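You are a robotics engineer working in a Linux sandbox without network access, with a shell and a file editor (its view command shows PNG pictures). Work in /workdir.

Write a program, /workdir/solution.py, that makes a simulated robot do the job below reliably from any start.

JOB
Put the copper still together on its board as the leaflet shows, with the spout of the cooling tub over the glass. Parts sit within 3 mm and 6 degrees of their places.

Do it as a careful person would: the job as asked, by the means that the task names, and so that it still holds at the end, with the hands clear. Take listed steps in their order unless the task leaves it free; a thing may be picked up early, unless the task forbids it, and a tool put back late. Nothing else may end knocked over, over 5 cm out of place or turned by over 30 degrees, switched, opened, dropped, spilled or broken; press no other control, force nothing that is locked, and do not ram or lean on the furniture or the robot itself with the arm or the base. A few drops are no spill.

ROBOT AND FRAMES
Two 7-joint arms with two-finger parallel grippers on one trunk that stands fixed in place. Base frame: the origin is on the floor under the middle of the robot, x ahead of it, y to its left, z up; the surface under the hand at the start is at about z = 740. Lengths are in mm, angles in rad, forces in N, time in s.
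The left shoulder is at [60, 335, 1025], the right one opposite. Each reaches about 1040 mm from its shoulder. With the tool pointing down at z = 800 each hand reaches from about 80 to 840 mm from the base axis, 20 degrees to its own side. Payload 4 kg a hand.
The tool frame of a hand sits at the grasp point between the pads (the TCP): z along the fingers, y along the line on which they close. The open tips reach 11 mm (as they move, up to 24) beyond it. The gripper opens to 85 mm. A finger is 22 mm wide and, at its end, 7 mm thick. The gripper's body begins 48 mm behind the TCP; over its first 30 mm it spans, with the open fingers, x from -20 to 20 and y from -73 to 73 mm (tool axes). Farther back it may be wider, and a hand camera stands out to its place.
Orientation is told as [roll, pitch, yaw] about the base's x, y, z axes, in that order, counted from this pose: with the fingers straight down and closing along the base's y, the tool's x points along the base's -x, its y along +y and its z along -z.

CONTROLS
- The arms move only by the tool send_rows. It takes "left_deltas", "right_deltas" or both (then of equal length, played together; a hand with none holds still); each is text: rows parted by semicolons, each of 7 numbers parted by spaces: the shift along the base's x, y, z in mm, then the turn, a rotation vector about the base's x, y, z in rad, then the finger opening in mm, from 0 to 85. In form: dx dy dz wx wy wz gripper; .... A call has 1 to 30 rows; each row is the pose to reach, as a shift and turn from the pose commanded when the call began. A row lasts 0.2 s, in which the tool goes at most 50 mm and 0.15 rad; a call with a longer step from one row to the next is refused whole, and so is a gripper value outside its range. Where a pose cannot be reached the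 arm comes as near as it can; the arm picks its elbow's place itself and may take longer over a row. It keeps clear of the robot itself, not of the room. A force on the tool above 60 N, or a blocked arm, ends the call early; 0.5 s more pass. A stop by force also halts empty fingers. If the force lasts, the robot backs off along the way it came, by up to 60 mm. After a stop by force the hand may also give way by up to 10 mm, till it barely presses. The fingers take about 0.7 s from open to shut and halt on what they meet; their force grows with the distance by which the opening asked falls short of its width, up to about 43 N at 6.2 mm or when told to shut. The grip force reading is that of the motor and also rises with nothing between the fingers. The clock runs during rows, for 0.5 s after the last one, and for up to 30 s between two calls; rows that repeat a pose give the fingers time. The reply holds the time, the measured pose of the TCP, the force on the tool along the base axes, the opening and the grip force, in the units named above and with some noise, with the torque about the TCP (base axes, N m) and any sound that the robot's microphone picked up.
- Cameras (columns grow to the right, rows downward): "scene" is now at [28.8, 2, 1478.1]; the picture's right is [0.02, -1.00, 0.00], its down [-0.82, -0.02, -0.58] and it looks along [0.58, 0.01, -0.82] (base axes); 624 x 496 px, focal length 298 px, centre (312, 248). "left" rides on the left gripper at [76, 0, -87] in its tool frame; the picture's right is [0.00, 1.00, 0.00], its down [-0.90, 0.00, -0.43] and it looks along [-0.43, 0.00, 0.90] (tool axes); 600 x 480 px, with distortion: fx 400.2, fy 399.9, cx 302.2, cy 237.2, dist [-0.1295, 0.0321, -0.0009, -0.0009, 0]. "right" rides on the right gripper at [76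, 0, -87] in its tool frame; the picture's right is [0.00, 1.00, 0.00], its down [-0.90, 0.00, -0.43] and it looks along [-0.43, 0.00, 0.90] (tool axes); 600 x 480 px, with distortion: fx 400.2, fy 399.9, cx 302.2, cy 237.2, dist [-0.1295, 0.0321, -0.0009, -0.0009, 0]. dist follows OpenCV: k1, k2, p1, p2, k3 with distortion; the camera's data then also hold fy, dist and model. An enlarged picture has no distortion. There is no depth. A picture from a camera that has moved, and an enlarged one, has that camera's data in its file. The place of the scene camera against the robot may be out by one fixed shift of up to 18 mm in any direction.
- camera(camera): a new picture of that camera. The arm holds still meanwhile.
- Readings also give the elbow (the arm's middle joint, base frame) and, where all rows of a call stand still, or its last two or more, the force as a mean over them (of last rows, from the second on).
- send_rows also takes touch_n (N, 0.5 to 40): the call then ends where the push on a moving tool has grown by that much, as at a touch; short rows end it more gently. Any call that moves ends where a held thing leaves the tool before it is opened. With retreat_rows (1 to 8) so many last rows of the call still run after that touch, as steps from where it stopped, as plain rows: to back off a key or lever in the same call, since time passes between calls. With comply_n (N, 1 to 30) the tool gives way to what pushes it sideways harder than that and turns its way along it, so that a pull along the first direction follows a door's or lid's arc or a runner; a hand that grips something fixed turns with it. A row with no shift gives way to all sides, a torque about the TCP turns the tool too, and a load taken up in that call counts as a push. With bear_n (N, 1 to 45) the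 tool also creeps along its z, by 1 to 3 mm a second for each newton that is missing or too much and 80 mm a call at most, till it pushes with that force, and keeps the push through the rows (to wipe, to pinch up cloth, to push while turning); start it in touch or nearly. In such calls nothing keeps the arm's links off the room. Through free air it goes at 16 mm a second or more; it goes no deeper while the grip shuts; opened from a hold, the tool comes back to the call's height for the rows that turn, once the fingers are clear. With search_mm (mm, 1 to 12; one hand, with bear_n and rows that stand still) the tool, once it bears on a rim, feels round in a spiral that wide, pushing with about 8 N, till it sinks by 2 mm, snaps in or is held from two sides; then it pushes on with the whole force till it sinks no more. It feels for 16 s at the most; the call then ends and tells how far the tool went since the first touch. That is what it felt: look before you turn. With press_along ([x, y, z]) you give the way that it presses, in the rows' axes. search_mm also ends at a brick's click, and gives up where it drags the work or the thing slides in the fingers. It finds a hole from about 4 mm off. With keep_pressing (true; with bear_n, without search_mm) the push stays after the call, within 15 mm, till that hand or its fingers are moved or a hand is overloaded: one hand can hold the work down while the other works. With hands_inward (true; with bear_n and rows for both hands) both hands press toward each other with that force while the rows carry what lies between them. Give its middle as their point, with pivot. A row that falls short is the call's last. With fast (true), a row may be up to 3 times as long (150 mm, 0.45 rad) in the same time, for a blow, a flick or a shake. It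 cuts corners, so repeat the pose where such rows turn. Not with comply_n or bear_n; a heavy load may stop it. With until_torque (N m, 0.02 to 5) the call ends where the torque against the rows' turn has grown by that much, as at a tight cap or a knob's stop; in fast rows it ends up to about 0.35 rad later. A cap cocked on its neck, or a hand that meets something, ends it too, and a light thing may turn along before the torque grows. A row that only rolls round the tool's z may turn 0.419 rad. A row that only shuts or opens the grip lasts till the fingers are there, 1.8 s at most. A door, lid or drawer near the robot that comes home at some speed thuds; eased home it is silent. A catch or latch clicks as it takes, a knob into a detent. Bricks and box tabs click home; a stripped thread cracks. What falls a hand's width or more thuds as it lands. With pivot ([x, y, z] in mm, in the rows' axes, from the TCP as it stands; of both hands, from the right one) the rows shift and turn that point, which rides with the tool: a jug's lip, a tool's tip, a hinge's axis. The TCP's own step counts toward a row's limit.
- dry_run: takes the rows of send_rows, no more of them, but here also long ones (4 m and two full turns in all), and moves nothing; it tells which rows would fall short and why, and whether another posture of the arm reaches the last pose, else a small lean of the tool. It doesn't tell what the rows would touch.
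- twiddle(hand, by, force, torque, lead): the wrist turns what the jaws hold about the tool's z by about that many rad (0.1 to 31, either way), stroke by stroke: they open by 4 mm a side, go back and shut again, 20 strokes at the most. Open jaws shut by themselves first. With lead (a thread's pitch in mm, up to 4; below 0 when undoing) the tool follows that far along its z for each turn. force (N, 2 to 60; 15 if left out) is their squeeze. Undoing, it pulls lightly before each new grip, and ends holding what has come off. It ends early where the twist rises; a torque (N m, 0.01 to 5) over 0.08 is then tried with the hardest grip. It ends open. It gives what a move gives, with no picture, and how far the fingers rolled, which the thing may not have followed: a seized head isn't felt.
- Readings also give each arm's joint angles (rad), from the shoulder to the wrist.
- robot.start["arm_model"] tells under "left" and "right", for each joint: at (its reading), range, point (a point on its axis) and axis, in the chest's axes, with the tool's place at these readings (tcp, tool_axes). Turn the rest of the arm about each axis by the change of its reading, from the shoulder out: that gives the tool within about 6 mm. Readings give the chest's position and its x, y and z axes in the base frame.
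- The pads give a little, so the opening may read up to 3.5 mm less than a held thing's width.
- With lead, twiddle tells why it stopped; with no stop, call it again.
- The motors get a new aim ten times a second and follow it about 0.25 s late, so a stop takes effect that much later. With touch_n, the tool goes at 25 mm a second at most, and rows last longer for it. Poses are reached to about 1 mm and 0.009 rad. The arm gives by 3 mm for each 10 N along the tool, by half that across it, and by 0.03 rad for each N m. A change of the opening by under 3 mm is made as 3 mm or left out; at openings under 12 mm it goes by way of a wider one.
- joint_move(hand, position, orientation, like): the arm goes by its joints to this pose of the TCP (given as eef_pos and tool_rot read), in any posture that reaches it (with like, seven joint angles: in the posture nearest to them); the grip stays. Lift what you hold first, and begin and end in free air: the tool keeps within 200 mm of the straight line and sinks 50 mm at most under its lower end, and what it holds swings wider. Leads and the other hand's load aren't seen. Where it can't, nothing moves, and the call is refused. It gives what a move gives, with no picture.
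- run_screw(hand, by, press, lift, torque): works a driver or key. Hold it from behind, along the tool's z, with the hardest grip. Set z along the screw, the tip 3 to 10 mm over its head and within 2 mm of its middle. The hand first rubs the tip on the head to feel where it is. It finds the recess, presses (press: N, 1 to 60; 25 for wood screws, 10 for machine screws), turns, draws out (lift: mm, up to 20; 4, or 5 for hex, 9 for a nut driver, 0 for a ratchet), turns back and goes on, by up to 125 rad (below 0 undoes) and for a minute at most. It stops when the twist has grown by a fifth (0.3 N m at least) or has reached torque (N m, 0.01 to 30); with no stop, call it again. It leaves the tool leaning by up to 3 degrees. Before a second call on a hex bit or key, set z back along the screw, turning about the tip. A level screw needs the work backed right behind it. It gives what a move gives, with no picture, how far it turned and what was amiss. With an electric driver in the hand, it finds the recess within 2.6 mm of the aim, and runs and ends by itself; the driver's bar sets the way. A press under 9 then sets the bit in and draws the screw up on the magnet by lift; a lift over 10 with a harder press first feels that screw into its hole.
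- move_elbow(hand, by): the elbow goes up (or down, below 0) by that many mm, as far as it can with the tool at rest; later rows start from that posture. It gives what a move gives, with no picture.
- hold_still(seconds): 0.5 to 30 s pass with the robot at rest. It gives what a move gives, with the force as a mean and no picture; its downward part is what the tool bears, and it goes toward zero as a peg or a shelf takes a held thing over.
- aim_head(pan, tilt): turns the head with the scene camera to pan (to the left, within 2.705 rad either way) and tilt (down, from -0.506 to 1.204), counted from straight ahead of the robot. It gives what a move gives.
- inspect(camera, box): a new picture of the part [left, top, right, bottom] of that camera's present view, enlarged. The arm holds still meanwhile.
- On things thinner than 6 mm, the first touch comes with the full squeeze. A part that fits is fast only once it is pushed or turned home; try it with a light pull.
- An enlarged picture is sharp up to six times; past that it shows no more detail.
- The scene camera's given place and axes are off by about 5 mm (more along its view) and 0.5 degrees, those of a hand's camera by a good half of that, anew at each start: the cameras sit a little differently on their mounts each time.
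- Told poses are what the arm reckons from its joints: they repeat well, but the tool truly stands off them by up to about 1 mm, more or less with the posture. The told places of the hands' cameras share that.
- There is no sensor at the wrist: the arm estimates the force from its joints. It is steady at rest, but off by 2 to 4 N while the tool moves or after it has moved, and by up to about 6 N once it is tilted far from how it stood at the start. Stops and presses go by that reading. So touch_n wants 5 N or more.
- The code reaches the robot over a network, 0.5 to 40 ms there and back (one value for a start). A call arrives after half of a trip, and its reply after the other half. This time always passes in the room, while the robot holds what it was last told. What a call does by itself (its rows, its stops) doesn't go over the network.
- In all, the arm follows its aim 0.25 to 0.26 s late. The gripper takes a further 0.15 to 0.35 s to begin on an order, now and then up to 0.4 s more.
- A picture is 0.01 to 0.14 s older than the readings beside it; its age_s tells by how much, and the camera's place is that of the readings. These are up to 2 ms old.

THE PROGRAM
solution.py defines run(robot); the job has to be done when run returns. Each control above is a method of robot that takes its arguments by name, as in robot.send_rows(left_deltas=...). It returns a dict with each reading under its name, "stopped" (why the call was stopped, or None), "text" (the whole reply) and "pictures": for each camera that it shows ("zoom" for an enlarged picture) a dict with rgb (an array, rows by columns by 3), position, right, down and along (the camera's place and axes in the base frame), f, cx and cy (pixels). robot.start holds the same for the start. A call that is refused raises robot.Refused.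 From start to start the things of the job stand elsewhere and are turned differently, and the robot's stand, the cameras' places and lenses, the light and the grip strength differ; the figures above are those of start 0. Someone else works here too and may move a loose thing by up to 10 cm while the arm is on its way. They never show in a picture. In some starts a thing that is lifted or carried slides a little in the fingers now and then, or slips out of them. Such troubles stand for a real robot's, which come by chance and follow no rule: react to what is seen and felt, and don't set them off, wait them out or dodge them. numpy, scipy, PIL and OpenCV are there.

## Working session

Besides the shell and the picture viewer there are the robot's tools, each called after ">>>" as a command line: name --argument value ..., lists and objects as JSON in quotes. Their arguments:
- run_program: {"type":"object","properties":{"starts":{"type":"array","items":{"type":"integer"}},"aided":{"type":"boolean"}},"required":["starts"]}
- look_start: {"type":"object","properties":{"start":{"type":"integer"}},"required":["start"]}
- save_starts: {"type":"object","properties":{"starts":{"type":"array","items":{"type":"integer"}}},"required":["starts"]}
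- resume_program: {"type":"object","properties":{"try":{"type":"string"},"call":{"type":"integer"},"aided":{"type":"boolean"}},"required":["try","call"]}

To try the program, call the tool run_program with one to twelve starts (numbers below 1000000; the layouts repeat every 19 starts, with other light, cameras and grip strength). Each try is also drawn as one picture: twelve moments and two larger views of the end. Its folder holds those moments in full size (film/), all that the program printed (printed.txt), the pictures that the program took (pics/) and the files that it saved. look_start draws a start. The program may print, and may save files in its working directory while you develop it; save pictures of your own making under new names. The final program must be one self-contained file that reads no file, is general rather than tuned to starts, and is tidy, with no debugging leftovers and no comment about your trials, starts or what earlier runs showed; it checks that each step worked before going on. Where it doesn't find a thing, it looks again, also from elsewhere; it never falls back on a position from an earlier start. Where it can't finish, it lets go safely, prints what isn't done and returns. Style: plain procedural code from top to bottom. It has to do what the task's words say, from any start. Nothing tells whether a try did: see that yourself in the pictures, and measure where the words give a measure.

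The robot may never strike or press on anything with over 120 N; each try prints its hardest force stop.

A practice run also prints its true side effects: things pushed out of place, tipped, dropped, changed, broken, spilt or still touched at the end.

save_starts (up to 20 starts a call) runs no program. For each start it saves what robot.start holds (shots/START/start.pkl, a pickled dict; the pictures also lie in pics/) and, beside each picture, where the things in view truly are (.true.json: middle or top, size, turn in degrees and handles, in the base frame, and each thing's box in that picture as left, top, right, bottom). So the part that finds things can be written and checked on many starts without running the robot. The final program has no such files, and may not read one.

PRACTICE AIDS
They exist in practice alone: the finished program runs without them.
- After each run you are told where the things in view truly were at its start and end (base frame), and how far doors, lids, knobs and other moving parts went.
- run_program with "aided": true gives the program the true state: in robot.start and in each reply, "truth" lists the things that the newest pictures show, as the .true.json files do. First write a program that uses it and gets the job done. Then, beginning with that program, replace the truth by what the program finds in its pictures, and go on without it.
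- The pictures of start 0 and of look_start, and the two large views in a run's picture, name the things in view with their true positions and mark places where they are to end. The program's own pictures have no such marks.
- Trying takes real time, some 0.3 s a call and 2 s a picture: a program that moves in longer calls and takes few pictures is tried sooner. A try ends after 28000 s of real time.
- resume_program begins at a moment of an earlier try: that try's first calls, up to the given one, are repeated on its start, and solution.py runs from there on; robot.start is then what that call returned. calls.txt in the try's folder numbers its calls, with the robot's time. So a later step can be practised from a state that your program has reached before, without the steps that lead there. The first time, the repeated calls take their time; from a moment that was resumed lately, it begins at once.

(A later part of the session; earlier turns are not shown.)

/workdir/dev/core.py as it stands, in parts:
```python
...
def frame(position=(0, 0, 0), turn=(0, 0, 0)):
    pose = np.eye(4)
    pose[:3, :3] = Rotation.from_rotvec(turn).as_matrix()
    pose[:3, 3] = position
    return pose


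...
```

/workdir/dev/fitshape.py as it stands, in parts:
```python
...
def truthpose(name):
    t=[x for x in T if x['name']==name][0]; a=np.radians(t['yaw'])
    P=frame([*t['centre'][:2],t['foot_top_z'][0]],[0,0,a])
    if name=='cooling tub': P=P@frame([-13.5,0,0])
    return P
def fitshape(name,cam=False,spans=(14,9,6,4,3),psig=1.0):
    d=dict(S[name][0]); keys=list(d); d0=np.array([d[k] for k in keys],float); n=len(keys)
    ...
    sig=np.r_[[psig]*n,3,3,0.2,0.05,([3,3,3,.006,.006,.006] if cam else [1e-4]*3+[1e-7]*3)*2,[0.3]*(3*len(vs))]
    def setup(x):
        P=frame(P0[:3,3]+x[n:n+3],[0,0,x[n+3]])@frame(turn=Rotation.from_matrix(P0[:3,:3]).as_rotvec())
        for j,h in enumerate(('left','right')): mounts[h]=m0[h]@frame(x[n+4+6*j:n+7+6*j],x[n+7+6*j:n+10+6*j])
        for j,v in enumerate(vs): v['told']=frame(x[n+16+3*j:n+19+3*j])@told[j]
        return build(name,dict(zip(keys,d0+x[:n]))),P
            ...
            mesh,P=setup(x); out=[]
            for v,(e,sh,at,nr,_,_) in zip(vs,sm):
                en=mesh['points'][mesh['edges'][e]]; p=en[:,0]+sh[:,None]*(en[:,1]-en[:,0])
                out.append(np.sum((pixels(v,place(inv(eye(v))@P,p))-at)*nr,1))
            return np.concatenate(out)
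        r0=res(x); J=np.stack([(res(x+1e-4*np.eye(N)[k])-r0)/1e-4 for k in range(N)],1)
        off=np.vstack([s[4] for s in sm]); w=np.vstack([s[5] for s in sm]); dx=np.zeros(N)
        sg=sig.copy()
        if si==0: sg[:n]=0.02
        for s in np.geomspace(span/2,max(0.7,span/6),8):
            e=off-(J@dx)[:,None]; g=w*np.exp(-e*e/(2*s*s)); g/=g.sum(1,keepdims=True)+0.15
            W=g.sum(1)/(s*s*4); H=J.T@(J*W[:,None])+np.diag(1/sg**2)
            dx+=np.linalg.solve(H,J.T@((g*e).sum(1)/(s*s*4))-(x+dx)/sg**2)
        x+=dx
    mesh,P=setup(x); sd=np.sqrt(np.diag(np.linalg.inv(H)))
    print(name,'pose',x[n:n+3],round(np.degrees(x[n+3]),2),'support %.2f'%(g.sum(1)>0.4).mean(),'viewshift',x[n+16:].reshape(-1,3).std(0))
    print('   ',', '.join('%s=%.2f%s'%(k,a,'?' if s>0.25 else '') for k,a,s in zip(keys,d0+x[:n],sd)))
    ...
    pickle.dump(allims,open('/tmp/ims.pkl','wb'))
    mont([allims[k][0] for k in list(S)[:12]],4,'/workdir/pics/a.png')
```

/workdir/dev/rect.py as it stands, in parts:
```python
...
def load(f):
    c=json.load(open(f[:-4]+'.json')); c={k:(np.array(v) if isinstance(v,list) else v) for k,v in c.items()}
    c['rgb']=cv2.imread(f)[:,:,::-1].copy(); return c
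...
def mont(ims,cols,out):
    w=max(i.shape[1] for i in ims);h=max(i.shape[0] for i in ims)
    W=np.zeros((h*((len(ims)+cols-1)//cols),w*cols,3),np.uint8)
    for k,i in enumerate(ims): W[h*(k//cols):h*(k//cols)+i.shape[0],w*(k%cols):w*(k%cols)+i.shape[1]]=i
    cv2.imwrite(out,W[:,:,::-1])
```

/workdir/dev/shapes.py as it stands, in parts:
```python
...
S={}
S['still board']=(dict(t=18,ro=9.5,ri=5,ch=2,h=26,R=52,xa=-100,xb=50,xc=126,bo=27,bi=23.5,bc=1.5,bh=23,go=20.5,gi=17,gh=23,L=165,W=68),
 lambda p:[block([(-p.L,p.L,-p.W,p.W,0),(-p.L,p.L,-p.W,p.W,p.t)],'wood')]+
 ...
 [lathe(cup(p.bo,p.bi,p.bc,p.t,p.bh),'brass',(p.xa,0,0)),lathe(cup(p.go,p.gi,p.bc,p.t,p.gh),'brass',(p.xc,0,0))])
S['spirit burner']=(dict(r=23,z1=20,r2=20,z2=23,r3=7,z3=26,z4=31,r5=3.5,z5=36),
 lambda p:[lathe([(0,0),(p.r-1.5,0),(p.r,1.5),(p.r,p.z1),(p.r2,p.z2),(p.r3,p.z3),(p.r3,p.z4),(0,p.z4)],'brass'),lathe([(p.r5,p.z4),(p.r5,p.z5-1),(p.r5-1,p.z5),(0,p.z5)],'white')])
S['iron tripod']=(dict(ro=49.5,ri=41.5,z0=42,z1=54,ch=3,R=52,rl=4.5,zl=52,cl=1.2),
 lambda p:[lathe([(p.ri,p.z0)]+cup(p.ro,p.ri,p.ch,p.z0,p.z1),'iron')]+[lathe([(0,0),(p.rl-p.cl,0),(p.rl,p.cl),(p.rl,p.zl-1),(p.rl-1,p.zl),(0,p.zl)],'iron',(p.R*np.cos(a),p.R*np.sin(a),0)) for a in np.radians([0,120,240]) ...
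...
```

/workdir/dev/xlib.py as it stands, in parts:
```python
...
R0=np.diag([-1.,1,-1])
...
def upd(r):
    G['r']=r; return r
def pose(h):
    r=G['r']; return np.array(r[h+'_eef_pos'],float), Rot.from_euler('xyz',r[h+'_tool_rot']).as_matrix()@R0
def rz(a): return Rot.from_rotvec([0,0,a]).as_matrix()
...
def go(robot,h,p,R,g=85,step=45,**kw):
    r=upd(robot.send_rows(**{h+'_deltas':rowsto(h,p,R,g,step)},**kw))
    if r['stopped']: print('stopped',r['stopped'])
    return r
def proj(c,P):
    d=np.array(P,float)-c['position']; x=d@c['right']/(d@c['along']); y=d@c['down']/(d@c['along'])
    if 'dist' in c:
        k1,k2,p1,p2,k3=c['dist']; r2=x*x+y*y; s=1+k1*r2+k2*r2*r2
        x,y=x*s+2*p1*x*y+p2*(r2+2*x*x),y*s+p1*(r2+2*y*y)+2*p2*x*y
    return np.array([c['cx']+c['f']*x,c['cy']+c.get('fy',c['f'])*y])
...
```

View /workdir/pics/a.png

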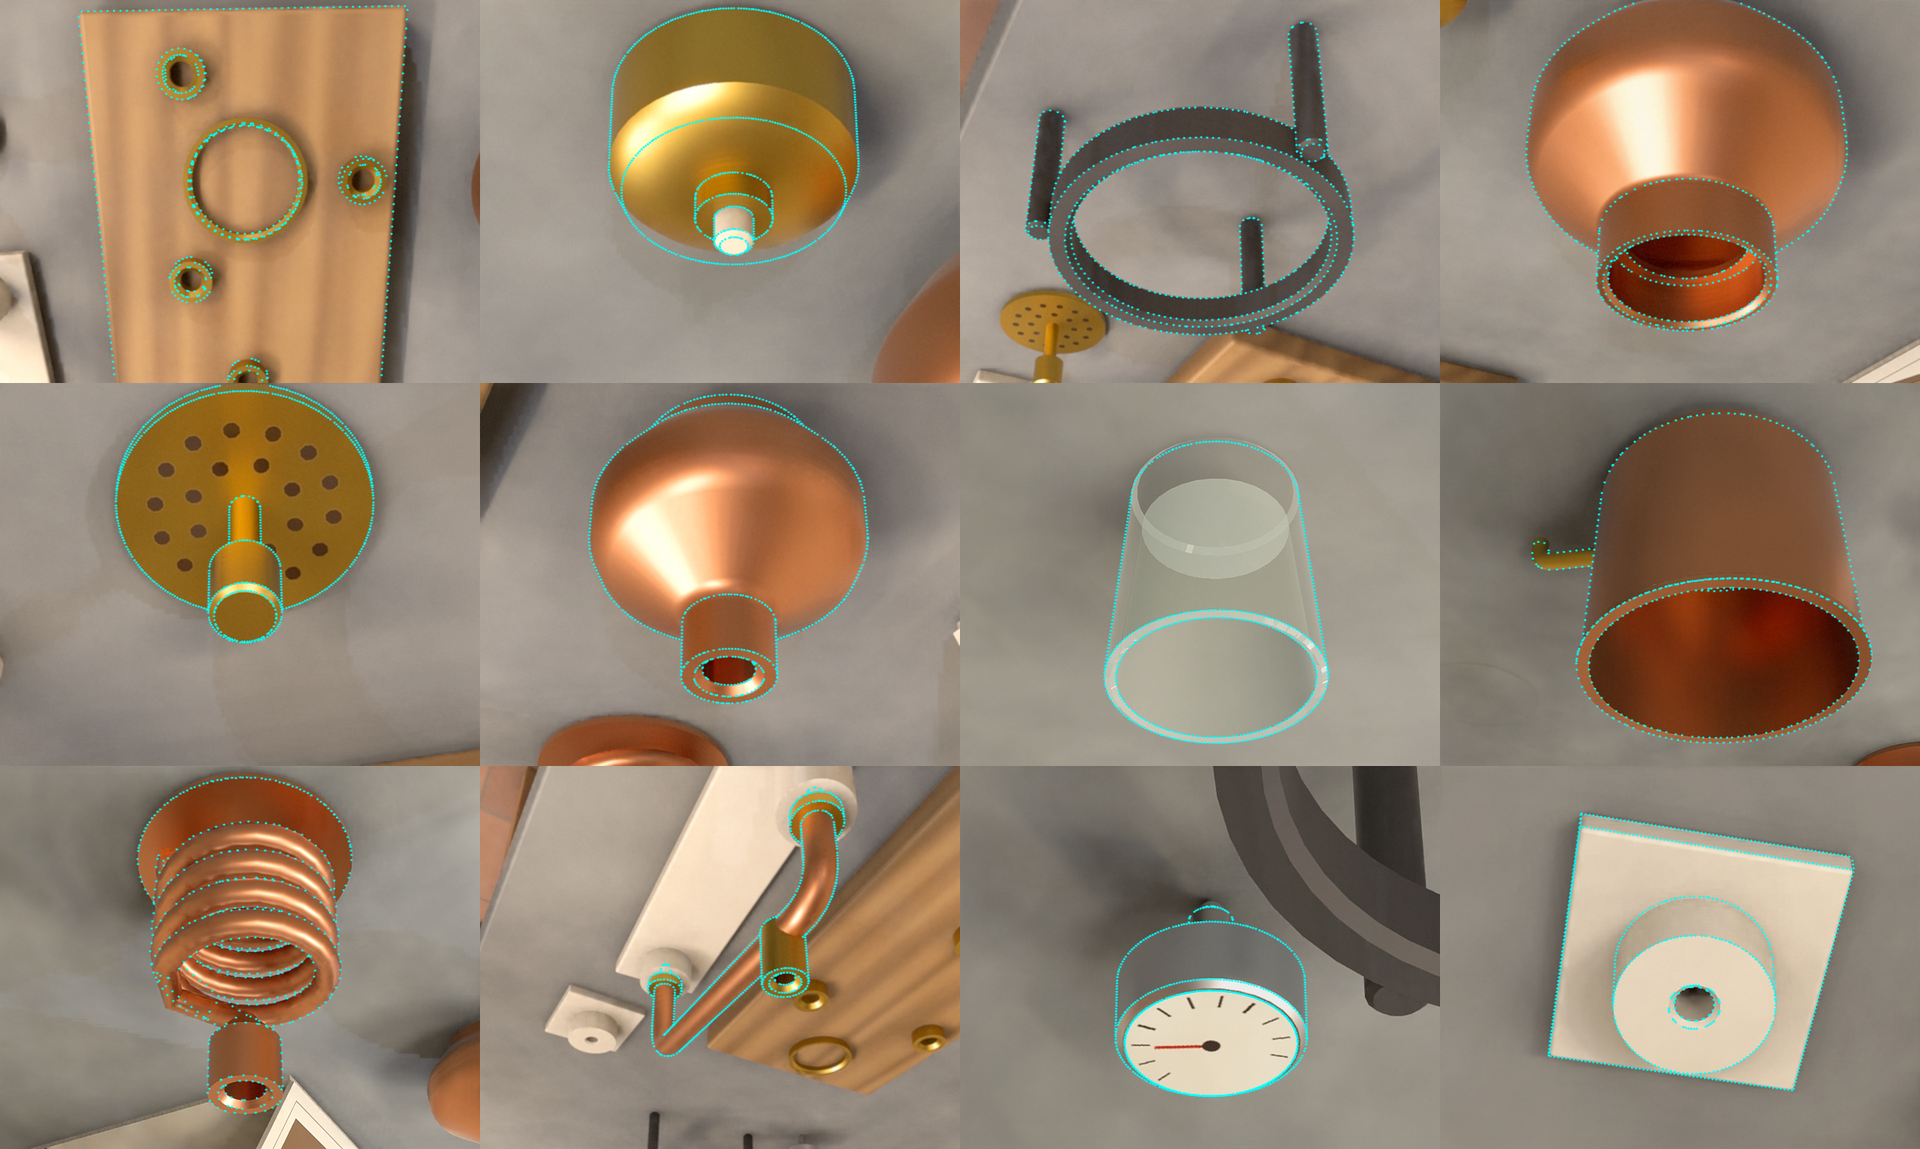

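```bash
cd /workdir/dev; python3 - <<'E'
import re
s=open('shapes.py').read()
s=s.replace("dict(t=18,ro=9.5,ri=5,ch=2,h=26,R=52,xa=-100,xb=50,xc=126,bo=27,bi=23.5,bc=1.5,bh=23,go=20.5,gi=17,gh=23,L=165,W=68)","dict(t=18,ro=10,ri=5.2,ch=2.3,h=26,R=52,xa=-95,xb=55,xc=131,bo=27.5,bi=23.7,bc=1.5,bh=24,go=20.7,gi=17,gh=23,L=165,W=68)")
s=s.replace("dict(r=23,z1=20,r2=20,z2=23,r3=7,z3=26,z4=31,r5=3.5,z5=36)","dict(r=23,z1=20,r2=19,z2=23,r3=7,z3=26,z4=31,r5=3.5,z5=36)")
s=s.replace("dict(ro=49.5,ri=41.5,z0=42,z1=54,ch=3,R=52,rl=4.5,zl=52,cl=1.2)","dict(ro=49,ri=42,z0=42,z1=54,ch=2,R=52,rl=4.5,zl=52,cl=1.2)")
s=s.replace("< 0.76","< 0.8")
open('shapes.py','w').write(s)
s=open('core.py').read().replace("< 0.76","< 0.8"); open('core.py','w').write(s)
s=open('fitshape.py').read()
s=s.replace("    return P\n","    if name=='iron tripod': P=P@frame([-3.6,0,0])\n    return P\n")
s=s.replace("    def setup(x):","    for k in ('h','L','W','z5') if name!='copper boiler' and name!='onion head' else ('h',):\n        if k in keys and cam: sig[keys.index(k)]=0.02\n    if cam: sig[n+2]=0.02\n    def setup(x):")
s=s.replace("if si==0: sg[:n]=0.02","if span>6: sg[:n]=0.02")
s=s.replace("    mont([allims[k][0] for k in list(S)[:12]],4,'/workdir/pics/a.png')","    mont([allims['still board'][k] for k in (0,5,14)],3,'/workdir/pics/a.png')")
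open('fitshape.py','w').write(s)
E
time python3 fitshape.py
```

```text
still board pose [ 0.24 -0.41 -0.  ] 0.28 support 0.88 viewshift [0.21 0.31 0.29]
    t=17.60, ro=9.94, ri=5.11, ch=2.29, h=26.00, R=52.17, xa=-95.25, xb=55.09, xc=132.29, bo=27.51, bi=23.85, bc=1.69, bh=23.74, go=19.66, gi=17.98, gh=22.61, L=165.03, W=67.91
[[-2.12  3.83  1.34 -0.26  0.3   0.09]
 [-1.53 -2.42 -1.38  0.05 -0.06  0.15]]
spirit burner pose [ 0.67  1.51 -0.23] -0.52 support 0.93 viewshift [0.13 0.41 0.33]
    r=23.07, z1=18.87, r2=19.56?, z2=22.50?, r3=7.04, z3=25.23, z4=30.07, r5=3.58, z5=36.25
iron tripod pose [ 0.65  0.02 -0.1 ] -0.31 support 0.95 viewshift [0.13 0.26 0.2 ]
    ro=49.36, ri=42.34, z0=41.53?, z1=53.19?, ch=1.77, R=52.37, rl=4.42, zl=51.20?, cl=0.95?
copper boiler pose [ 0.38  1.32 -0.07] -0.36 support 0.91 viewshift [0.15 0.31 0.31]
    r0=41.00?, z0=6.97?, r1=47.55?, r2=55.59, z2=19.96?, z3=38.44?, r4=53.06, z4=44.40?, r5=29.15, z5=66.77?, h=86.20?, ri=25.50, ch=1.62, zl=69.41?, rl=20.87
brass sieve pose [ 0.11 -0.16 -0.03] 0.06 support 0.90 viewshift [0.24 0.21 0.48]
    r=24.72, t=3.62, rs=2.98, zs=23.84, rk=6.55, h=37.75, ch=1.03
onion head pose [-0.2   0.24  0.02] 0.4 support 0.91 viewshift [0.25 0.26 0.28]
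    r0=24.82, z0=9.89?, r1=29.28?, r2=37.25, z2=21.77, z3=32.96, r4=34.89, z4=38.76?, r5=12.06, z5=57.35, h=74.01, ri=6.71, ch=2.12
tasting glass pose [-0.23 -0.82  0.03] -0.64 support 0.93 viewshift [0.34 0.15 0.25]
    r0=15.95, r1=20.09, h=43.60, ri=18.02
cooling tub pose [ 0.13 -1.05 -0.08] 0.54 support 0.97 viewshift [0.19 0.25 0.18]
    r0=41.78, z0=7.02?, r1=44.72, r2=48.12, z2=80.60, r3=49.27, h=81.65, ri=45.17, rb=41.36, zb=12.10?, rs=3.24, za=19.24?, xs=73.11, zs=16.58?, ze=6.18?
copper coil pose [ 0.11 -0.77 -0.19] -0.23 support 0.82 viewshift [0.16 0.44 0.06]
    r=40.46, t=3.80, R=29.25, rt=4.43, za=8.18, zb=60.42, xm=9.83?, ym=6.81, zm=63.46?, rs=12.11, z0=76.38?, z1=84.21, h=104.14, ri=6.76, ch=2.14
swan neck pose [ 0.05 -0.78  0.28] 0.08 support 0.89 viewshift [0.47 0.32 0.28]
    a=75.57, rp=6.39, lp=12.09, rf=9.27, tf=4.76, dz=33.78, rt=5.67, za=82.93, zb=58.03, rb=17.11, xs=-49.39, rs=7.88, h=100.42, ri=3.52, ch=1.99
dial thermometer pose [ 0.6  -0.15 -0.14] -0.24 support 0.92 viewshift [0.16 0.33 0.25]
    rs=2.98, z0=13.00?, r0=8.00?, z1=16.12, r=15.08, h=28.29, rf=13.61
thermometer rest pose [0.5  0.07 0.78] 0.04 support 0.93 viewshift [0.28 0.24 0.26]
    t=4.87, r=15.06, h=18.23, ri=3.73, ch=1.05
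pipe rest pose [-0.23 -0.34  0.98] 0.05 support 0.67 viewshift [0.28 0.19 0.19]
    t=6.20, r=13.98, ha=54.34, hb=19.82
real	0m15.966s
user	0m21.742s
sys	0m0.442s
```

View /workdir/pics/a.png

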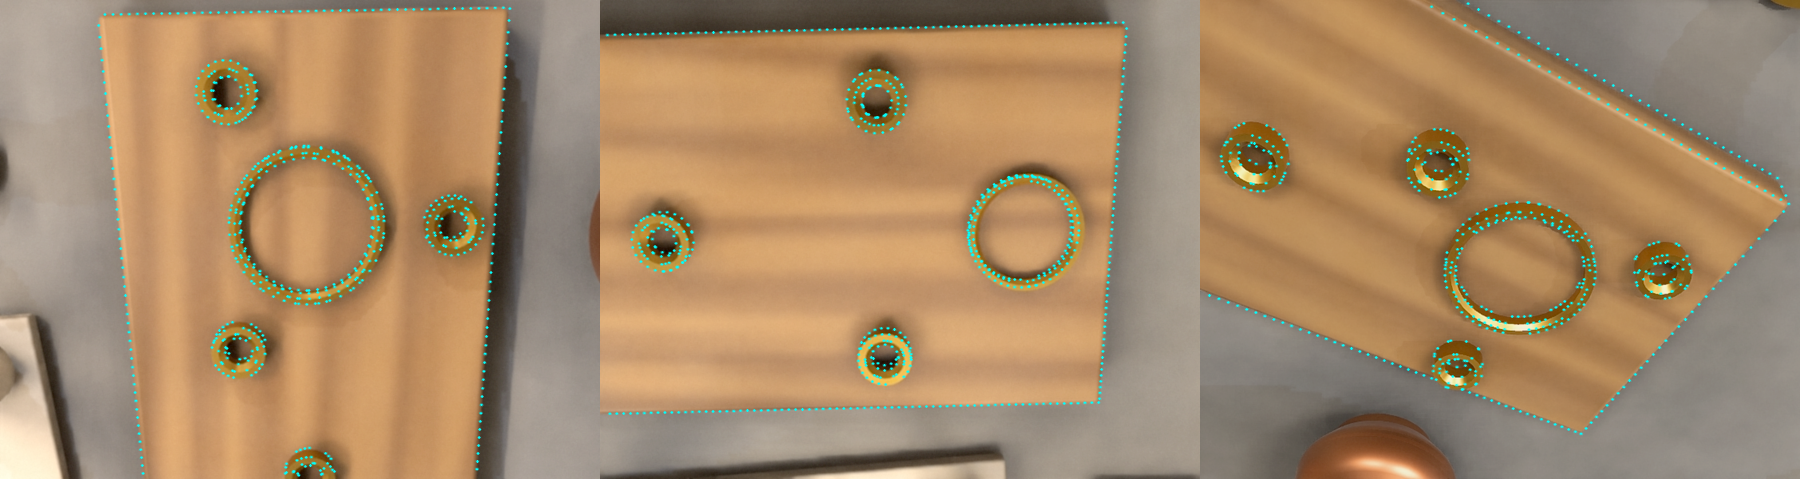

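```bash
cd /workdir/dev; sed -i 's/xc=131,bo/xc=133.3,bo/' shapes.py; sed -i "s/for k in ('h','L','W','z5') if/for k in ('h','xa','xb','R') if/" fitshape.py; python3 fitshape.py | grep -v "^[a-z]* [a-z]* pose"
```

```text
    t=17.86, ro=9.92, ri=5.08, ch=2.29, h=26.00, R=52.01, xa=-95.00, xb=55.00, xc=132.99, bo=27.42, bi=23.79, bc=1.63, bh=23.88, go=20.41, gi=17.00, gh=23.02, L=164.54, W=67.58
[[-1.8   3.46  2.29 -0.3   0.24  0.08]
 [-1.74 -2.84 -0.48 -0.   -0.02  0.16]]
    r=22.99, z1=18.80, r2=19.48?, z2=22.44?, r3=7.02, z3=25.12, z4=29.95, r5=3.57, z5=36.11
    ro=49.19, ri=42.19, z0=41.54?, z1=53.15?, ch=1.76, R=52.18, rl=4.41, zl=51.18?, cl=1.15?
    r0=41.00?, z0=7.15?, r1=47.54?, r2=55.38, z2=20.09?, z3=38.54?, r4=52.89, z4=44.41?, r5=29.05, z5=66.69?, h=86.05?, ri=25.42, ch=1.61, zl=69.34?, rl=20.80
    r=24.64, t=3.62, rs=2.97, zs=23.71, rk=6.53, h=37.57, ch=1.02
    r0=24.67, z0=9.97?, r1=29.21?, r2=37.11, z2=21.74, z3=33.02, r4=34.78, z4=38.72?, r5=12.02, z5=57.33, h=73.81, ri=6.70, ch=2.11
    r0=15.88, r1=20.04, h=43.46, ri=17.98
    r0=41.57, z0=7.06?, r1=44.55, r2=47.98, z2=80.36, r3=49.14, h=81.43, ri=45.04, rb=41.23, zb=12.19?, rs=3.22, za=19.35?, xs=72.83, zs=16.66?, ze=6.34?
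    r=40.32, t=3.82, R=29.16, rt=4.40, za=8.14, zb=60.29, xm=8.76, ym=8.13, zm=65.32?, rs=12.08, z0=76.07?, z1=83.93, h=103.76, ri=6.75, ch=2.12
    a=75.32, rp=6.11, lp=12.37, rf=9.24, tf=4.73, dz=33.59, rt=5.66, za=82.89, zb=58.09, rb=17.09, xs=-49.23, rs=7.86, h=100.27, ri=3.51, ch=1.98
    rs=2.97, z0=13.00?, r0=8.00?, z1=16.04, r=15.03, h=28.17, rf=13.57
    t=4.82, r=15.06, h=18.14, ri=3.73, ch=1.05
    t=6.04, r=13.98, ha=54.09, hb=19.26
```

```bash
cd /workdir/dev; python3 - <<'E'
import pickle,numpy as np
for s in range(19):
    d=pickle.load(open(f'/workdir/shots/{s}/start.pkl','rb'))
    print(s,d['left_joint angles'],np.round(d['left_elbow']),d['right_joint angles'],np.round(d['right_elbow']),d['pictures']['scene']['f'],d['pictures']['left']['f'],d['pictures']['left']['dist'][0],d['pictures']['scene']['rgb'].shape[:2],d['pictures']['left']['rgb'].shape[:2])
E
cat > /workdir/solution.py <<'E'
import sys; sys.path.insert(0,'/workdir/dev')
from xlib import *
def run(robot):
    upd(robot.start); out=[]
    for h,s in (('left',1),('right',-1)):
        p,R=pose(h); go(robot,h,[p[0],p[1],1095],R)
        go(robot,h,[380,s*500,1095],rz(s*1.6)@R0)
        go(robot,h,[230,s*680,1095],rz(s*3.0)@R0)
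        r=upd(robot.move_elbow(hand=h,by=300)); print(r[h+'_joint angles'],r[h+'_elbow'])
    robot.aim_head(pan=0,tilt=0.98)
    r=robot.camera(camera='scene'); c=r['pictures']['scene']; out.append(c)
    for x0,x1 in ((170,540),(440,960)):
        for y0,y1 in ((-730,-200),(-280,280),(200,730)):
            u=np.array([proj(c,[x,y,z]) for x in (x0,x1) for y in (y0,y1) for z in (740,840)])
            b=np.r_[np.clip(u.min(0),0,[624,496]),np.clip(u.max(0),0,[624,496])].round().astype(int).tolist()
            z=robot.inspect(camera='scene',box=b); out.append(z['pictures']['zoom'])
    pickle.dump((out,z['truth']),open('views.pkl','wb'))
E
```

```text
0 [0.077, 0.586, -0.616, 1.257, 0.33, 1.398, 2.475] [ 290.  319. 1377.] [0.393, 0.607, 0.901, 1.335, -0.469, 1.417, -2.655] [ 289. -243. 1367.] 298.2 400.2 -0.1295 (496, 624) (480, 600)
1 [-0.209, 0.457, -0.689, 1.51, 0.298, 1.281, 2.627] [ 237.  375. 1404.] [-0.379, 0.604, -0.939, 1.485, 0.496, 1.304, 2.532] [ 275. -424. 1374.] 259.7 400.2 -0.1295 (496, 624) (480, 600)
2 [0.272, 0.386, -0.405, 1.388, 0.152, 1.396, 2.466] [ 212.  294. 1415.] [-0.714, 0.55, -1.203, 1.536, 0.517, 1.41, 2.62] [ 216. -478. 1387.] 252.0 400.2 -0.1295 (496, 624) (480, 600)
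3 [-0.112, 0.436, -0.592, 1.412, 0.243, 1.365, 2.656] [ 233.  356. 1408.] [-0.239, 0.496, -0.855, 1.349, 0.37, 1.459, 2.546] [ 249. -384. 1397.] 312.7 400.2 -0.1295 (496, 624) (480, 600)
4 [0.154, 0.305, -0.433, 1.445, 0.127, 1.421, 2.553] [ 183.  317. 1427.] [-0.649, 0.723, -1.187, 1.478, 0.672, 1.391, 2.576] [ 273. -503. 1344.] 235.4 400.2 -0.1295 (496, 624) (480, 600)
5 [-0.216, 0.442, -0.649, 1.559, 0.276, 1.236, 2.662] [ 230.  374. 1407.] [-0.426, 0.583, -1.084, 1.524, 0.524, 1.349, 2.435] [ 263. -432. 1379.] 297.9 400.2 -0.1295 (496, 624) (480, 600)
6 [0.236, 0.4, -0.449, 1.443, 0.175, 1.337, 2.447] [ 218.  298. 1413.] [0.492, 0.693, 1.204, 1.408, -0.644, 1.468, -2.45] [ 306. -209. 1345.] 309.7 400.2 -0.1295 (496, 624) (480, 600)
7 [0.4, 0.483, -0.34, 1.403, 0.162, 1.283, 2.393] [ 240.  260. 1398.] [0.539, 0.464, 1.19, 1.396, -0.433, 1.562, -2.525] [ 231. -239. 1398.] 236.4 400.2 -0.1295 (496, 624) (480, 600)
8 [0.45, 0.36, -0.449, 1.497, 0.159, 1.319, 2.229] [ 193.  272. 1420.] [0.567, 0.433, 1.11, 1.573, -0.393, 1.379, -2.559] [ 218. -240. 1404.] 286.2 400.2 -0.1295 (496, 624) (480, 600)
9 [0.408, 0.321, -0.445, 1.529, 0.14, 1.323, 2.272] [ 182.  284. 1425.] [0.525, 0.419, 0.977, 1.499, -0.349, 1.408, -2.672] [ 216. -249. 1407.] 254.8 400.2 -0.1295 (496, 624) (480, 600)
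10 [-0.12, 0.297, -0.403, 1.407, 0.115, 1.463, 2.864] [ 179.  350. 1428.] [0.171, 0.623, -0.541, 1.223, 0.311, 1.375, 2.456] [ 300. -295. 1369.] 287.8 400.2 -0.1295 (496, 624) (480, 600)
11 [0.0, 0.579, -0.71, 1.257, 0.37, 1.431, 2.464] [ 287.  337. 1379.] [-0.459, 0.525, -1.056, 1.518, 0.463, 1.365, 2.508] [ 241. -429. 1391.] 312.9 400.2 -0.1295 (496, 624) (480, 600)
12 [-0.08, 0.513, -0.627, 1.456, 0.307, 1.271, 2.566] [ 262.  353. 1393.] [-0.639, 0.644, -1.389, 1.534, 0.634, 1.491, 2.375] [ 252. -486. 1365.] 291.5 400.2 -0.1295 (496, 624) (480, 600)
13 [-0.164, 0.248, -0.686, 1.562, 0.159, 1.389, 2.606] [ 157.  353. 1434.] [-0.195, 0.536, -0.824, 1.408, 0.393, 1.367, 2.503] [ 265. -378. 1389.] 232.9 400.2 -0.1295 (496, 624) (480, 600)
14 [0.332, 0.419, -0.379, 1.337, 0.152, 1.414, 2.436] [ 222.  280. 1410.] [0.492, 0.387, 0.948, 1.513, -0.318, 1.4, -2.669] [ 208. -260. 1412.] 311.3 400.2 -0.1295 (496, 624) (480, 600)
15 [-0.234, 0.49, -0.73, 1.559, 0.34, 1.222, 2.588] [ 247.  382. 1398.] [-0.557, 0.578, -1.246, 1.496, 0.548, 1.459, 2.443] [ 246. -457. 1380.] 322.8 400.2 -0.1295 (496, 624) (480, 600)
16 [0.787, 0.471, -0.119, 1.449, 0.058, 1.227, 2.231] [ 198.  199. 1400.] [0.049, 0.408, 0.731, 1.491, -0.278, 1.347, -2.438] [ 231. -329. 1409.] 285.9 400.2 -0.1295 (496, 624) (480, 600)
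17 [-0.333, 0.227, -0.497, 1.553, 0.112, 1.388, 2.969] [ 145.  366. 1435.] [0.108, 0.4, -0.609, 1.44, 0.23, 1.372, 2.416] [ 220. -319. 1414.] 272.4 400.2 -0.1295 (496, 624) (480, 600)
18 [0.211, 0.347, -0.438, 1.356, 0.147, 1.47, 2.499] [ 199.  306. 1421.] [-0.899, 0.555, -1.538, 1.517, 0.557, 1.6, 2.525] [ 186. -506. 1386.] 264.2 400.2 -0.1295 (496, 624) (480, 600)
```

>>> run_program --starts '[14,6]' --aided true

```text
start 14: the program ran to its end; ended at 15 s after 16 calls; force stops 0; side effects: none; picture: runs/010_start14/film.png
truly, at the start (base frame, mm): still board middle [430.0, -65.0, 753.0], turned 91.0 degrees; spirit burner middle [569.0, 95.0, 758.0], turned -64.0 degrees; iron tripod middle [344.0, 216.0, 767.0], turned -105.0 degrees; iron tripod middle [311.0, -412.0, 767.0], turned 136.0 degrees; copper boiler middle [444.0, 376.0, 783.0], turned -89.0 degrees; brass sieve middle [230.0, 163.0, 759.0], turned 14.0 degrees; onion head middle [490.0, 188.0, 777.0], turned -71.0 degrees; tasting glass middle [513.0, -325.0, 762.0], turned 77.0 degrees; cooling tub middle [351.0, -606.0, 781.0], turned 78.0 degrees; copper coil middle [642.0, -237.0, 792.0], turned 117.0 degrees; swan neck middle [269.0, -53.0, 799.0], turned -82.0 degrees; dial thermometer middle [242.0, -193.0, 754.0], turned -104.0 degrees; pipe rest middle [269.0, -53.0, 768.0], turned -82.0 degrees; thermometer rest middle [280.0, -260.0, 749.0], turned -90.0 degrees; leaflet middle [755.0, 238.0, 873.0], turned -91.0 degrees; cider bottle middle [830.0, -520.0, 890.0], turned -133.0 degrees
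truly, at the end (base frame, mm): still board middle [430.0, -65.0, 753.0], turned 91.0 degrees; spirit burner middle [569.0, 95.0, 758.0], turned -64.0 degrees; iron tripod middle [344.0, 216.0, 767.0], turned -105.0 degrees; iron tripod middle [311.0, -412.0, 767.0], turned 136.0 degrees; copper boiler middle [444.0, 376.0, 783.0], turned -89.0 degrees; brass sieve middle [230.0, 163.0, 759.0], turned 14.0 degrees; onion head middle [490.0, 188.0, 777.0], turned -71.0 degrees; tasting glass middle [513.0, -325.0, 762.0], turned 77.0 degrees; cooling tub middle [351.0, -606.0, 781.0], turned 78.0 degrees; copper coil middle [642.0, -237.0, 792.0], turned 117.0 degrees; swan neck middle [269.0, -53.0, 799.0], turned -82.0 degrees; dial thermometer middle [242.0, -193.0, 754.0], turned -104.0 degrees; thermometer rest middle [280.0, -260.0, 749.0], turned -90.0 degrees
[-0.703, 0.192, 0.525, 1.506, -0.096, 1.475, 1.372] [119.8, 389.0, 1436.9]
[0.372, 0.96, 2.201, 1.611, -0.846, 2.047, -3.061] [388.9, -218.1, 1262.0]

start 6: the program ran to its end; ended at 16 s after 16 calls; force stops 0; side effects: none; picture: runs/010_start6/film.png
truly, at the start (base frame, mm): still board middle [415.0, -51.0, 753.0], turned -90.0 degrees; spirit burner middle [496.0, 435.0, 758.0], turned -151.0 degrees; iron tripod middle [324.0, 286.0, 767.0], turned -125.0 degrees; iron tripod middle [283.0, -396.0, 767.0], turned 143.0 degrees; copper boiler middle [496.0, 231.0, 783.0], turned 167.0 degrees; brass sieve middle [264.0, 121.0, 759.0], turned 70.0 degrees; onion head middle [553.0, 42.0, 777.0], turned -90.0 degrees; tasting glass middle [316.0, -533.0, 762.0], turned 83.0 degrees; cooling tub middle [451.0, -402.0, 781.0], turned -103.0 degrees; copper coil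 middle [604.0, -129.0, 792.0], turned 90.0 degrees; swan neck middle [270.0, -27.0, 799.0], turned -95.0 degrees; dial thermometer middle [299.0, -289.0, 754.0], turned -170.0 degrees; cider bottle middle [830.0, -470.0, 890.0], turned -133.0 degrees; cider bottle middle [800.0, -580.0, 890.0], turned -129.0 degrees; pipe rest middle [270.0, -27.0, 768.0], turned -95.0 degrees; leaflet middle [761.0, 197.0, 873.0], turned -86.0 degrees
truly, at the end (base frame, mm): still board middle [415.0, -51.0, 753.0], turned -90.0 degrees; spirit burner middle [496.0, 435.0, 758.0], turned -151.0 degrees; iron tripod middle [324.0, 286.0, 767.0], turned -125.0 degrees; iron tripod middle [283.0, -396.0, 767.0], turned 143.0 degrees; copper boiler middle [496.0, 231.0, 783.0], turned 167.0 degrees; brass sieve middle [264.0, 121.0, 759.0], turned 70.0 degrees; onion head middle [553.0, 42.0, 777.0], turned -90.0 degrees; tasting glass middle [316.0, -533.0, 762.0], turned 83.0 degrees; cooling tub middle [451.0, -402.0, 781.0], turned -103.0 degrees; copper coil middle [604.0, -129.0, 792.0], turned 90.0 degrees; swan neck middle [270.0, -27.0, 799.0], turned -95.0 degrees; dial thermometer middle [299.0, -289.0, 754.0], turned -170.0 degrees
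[-0.757, 0.185, 0.449, 1.508, -0.079, 1.468, 1.351] [114.1, 389.1, 1438.0]
[0.38, 0.956, 2.185, 1.592, -0.852, 2.046, -3.068] [387.9, -215.9, 1263.0]
```

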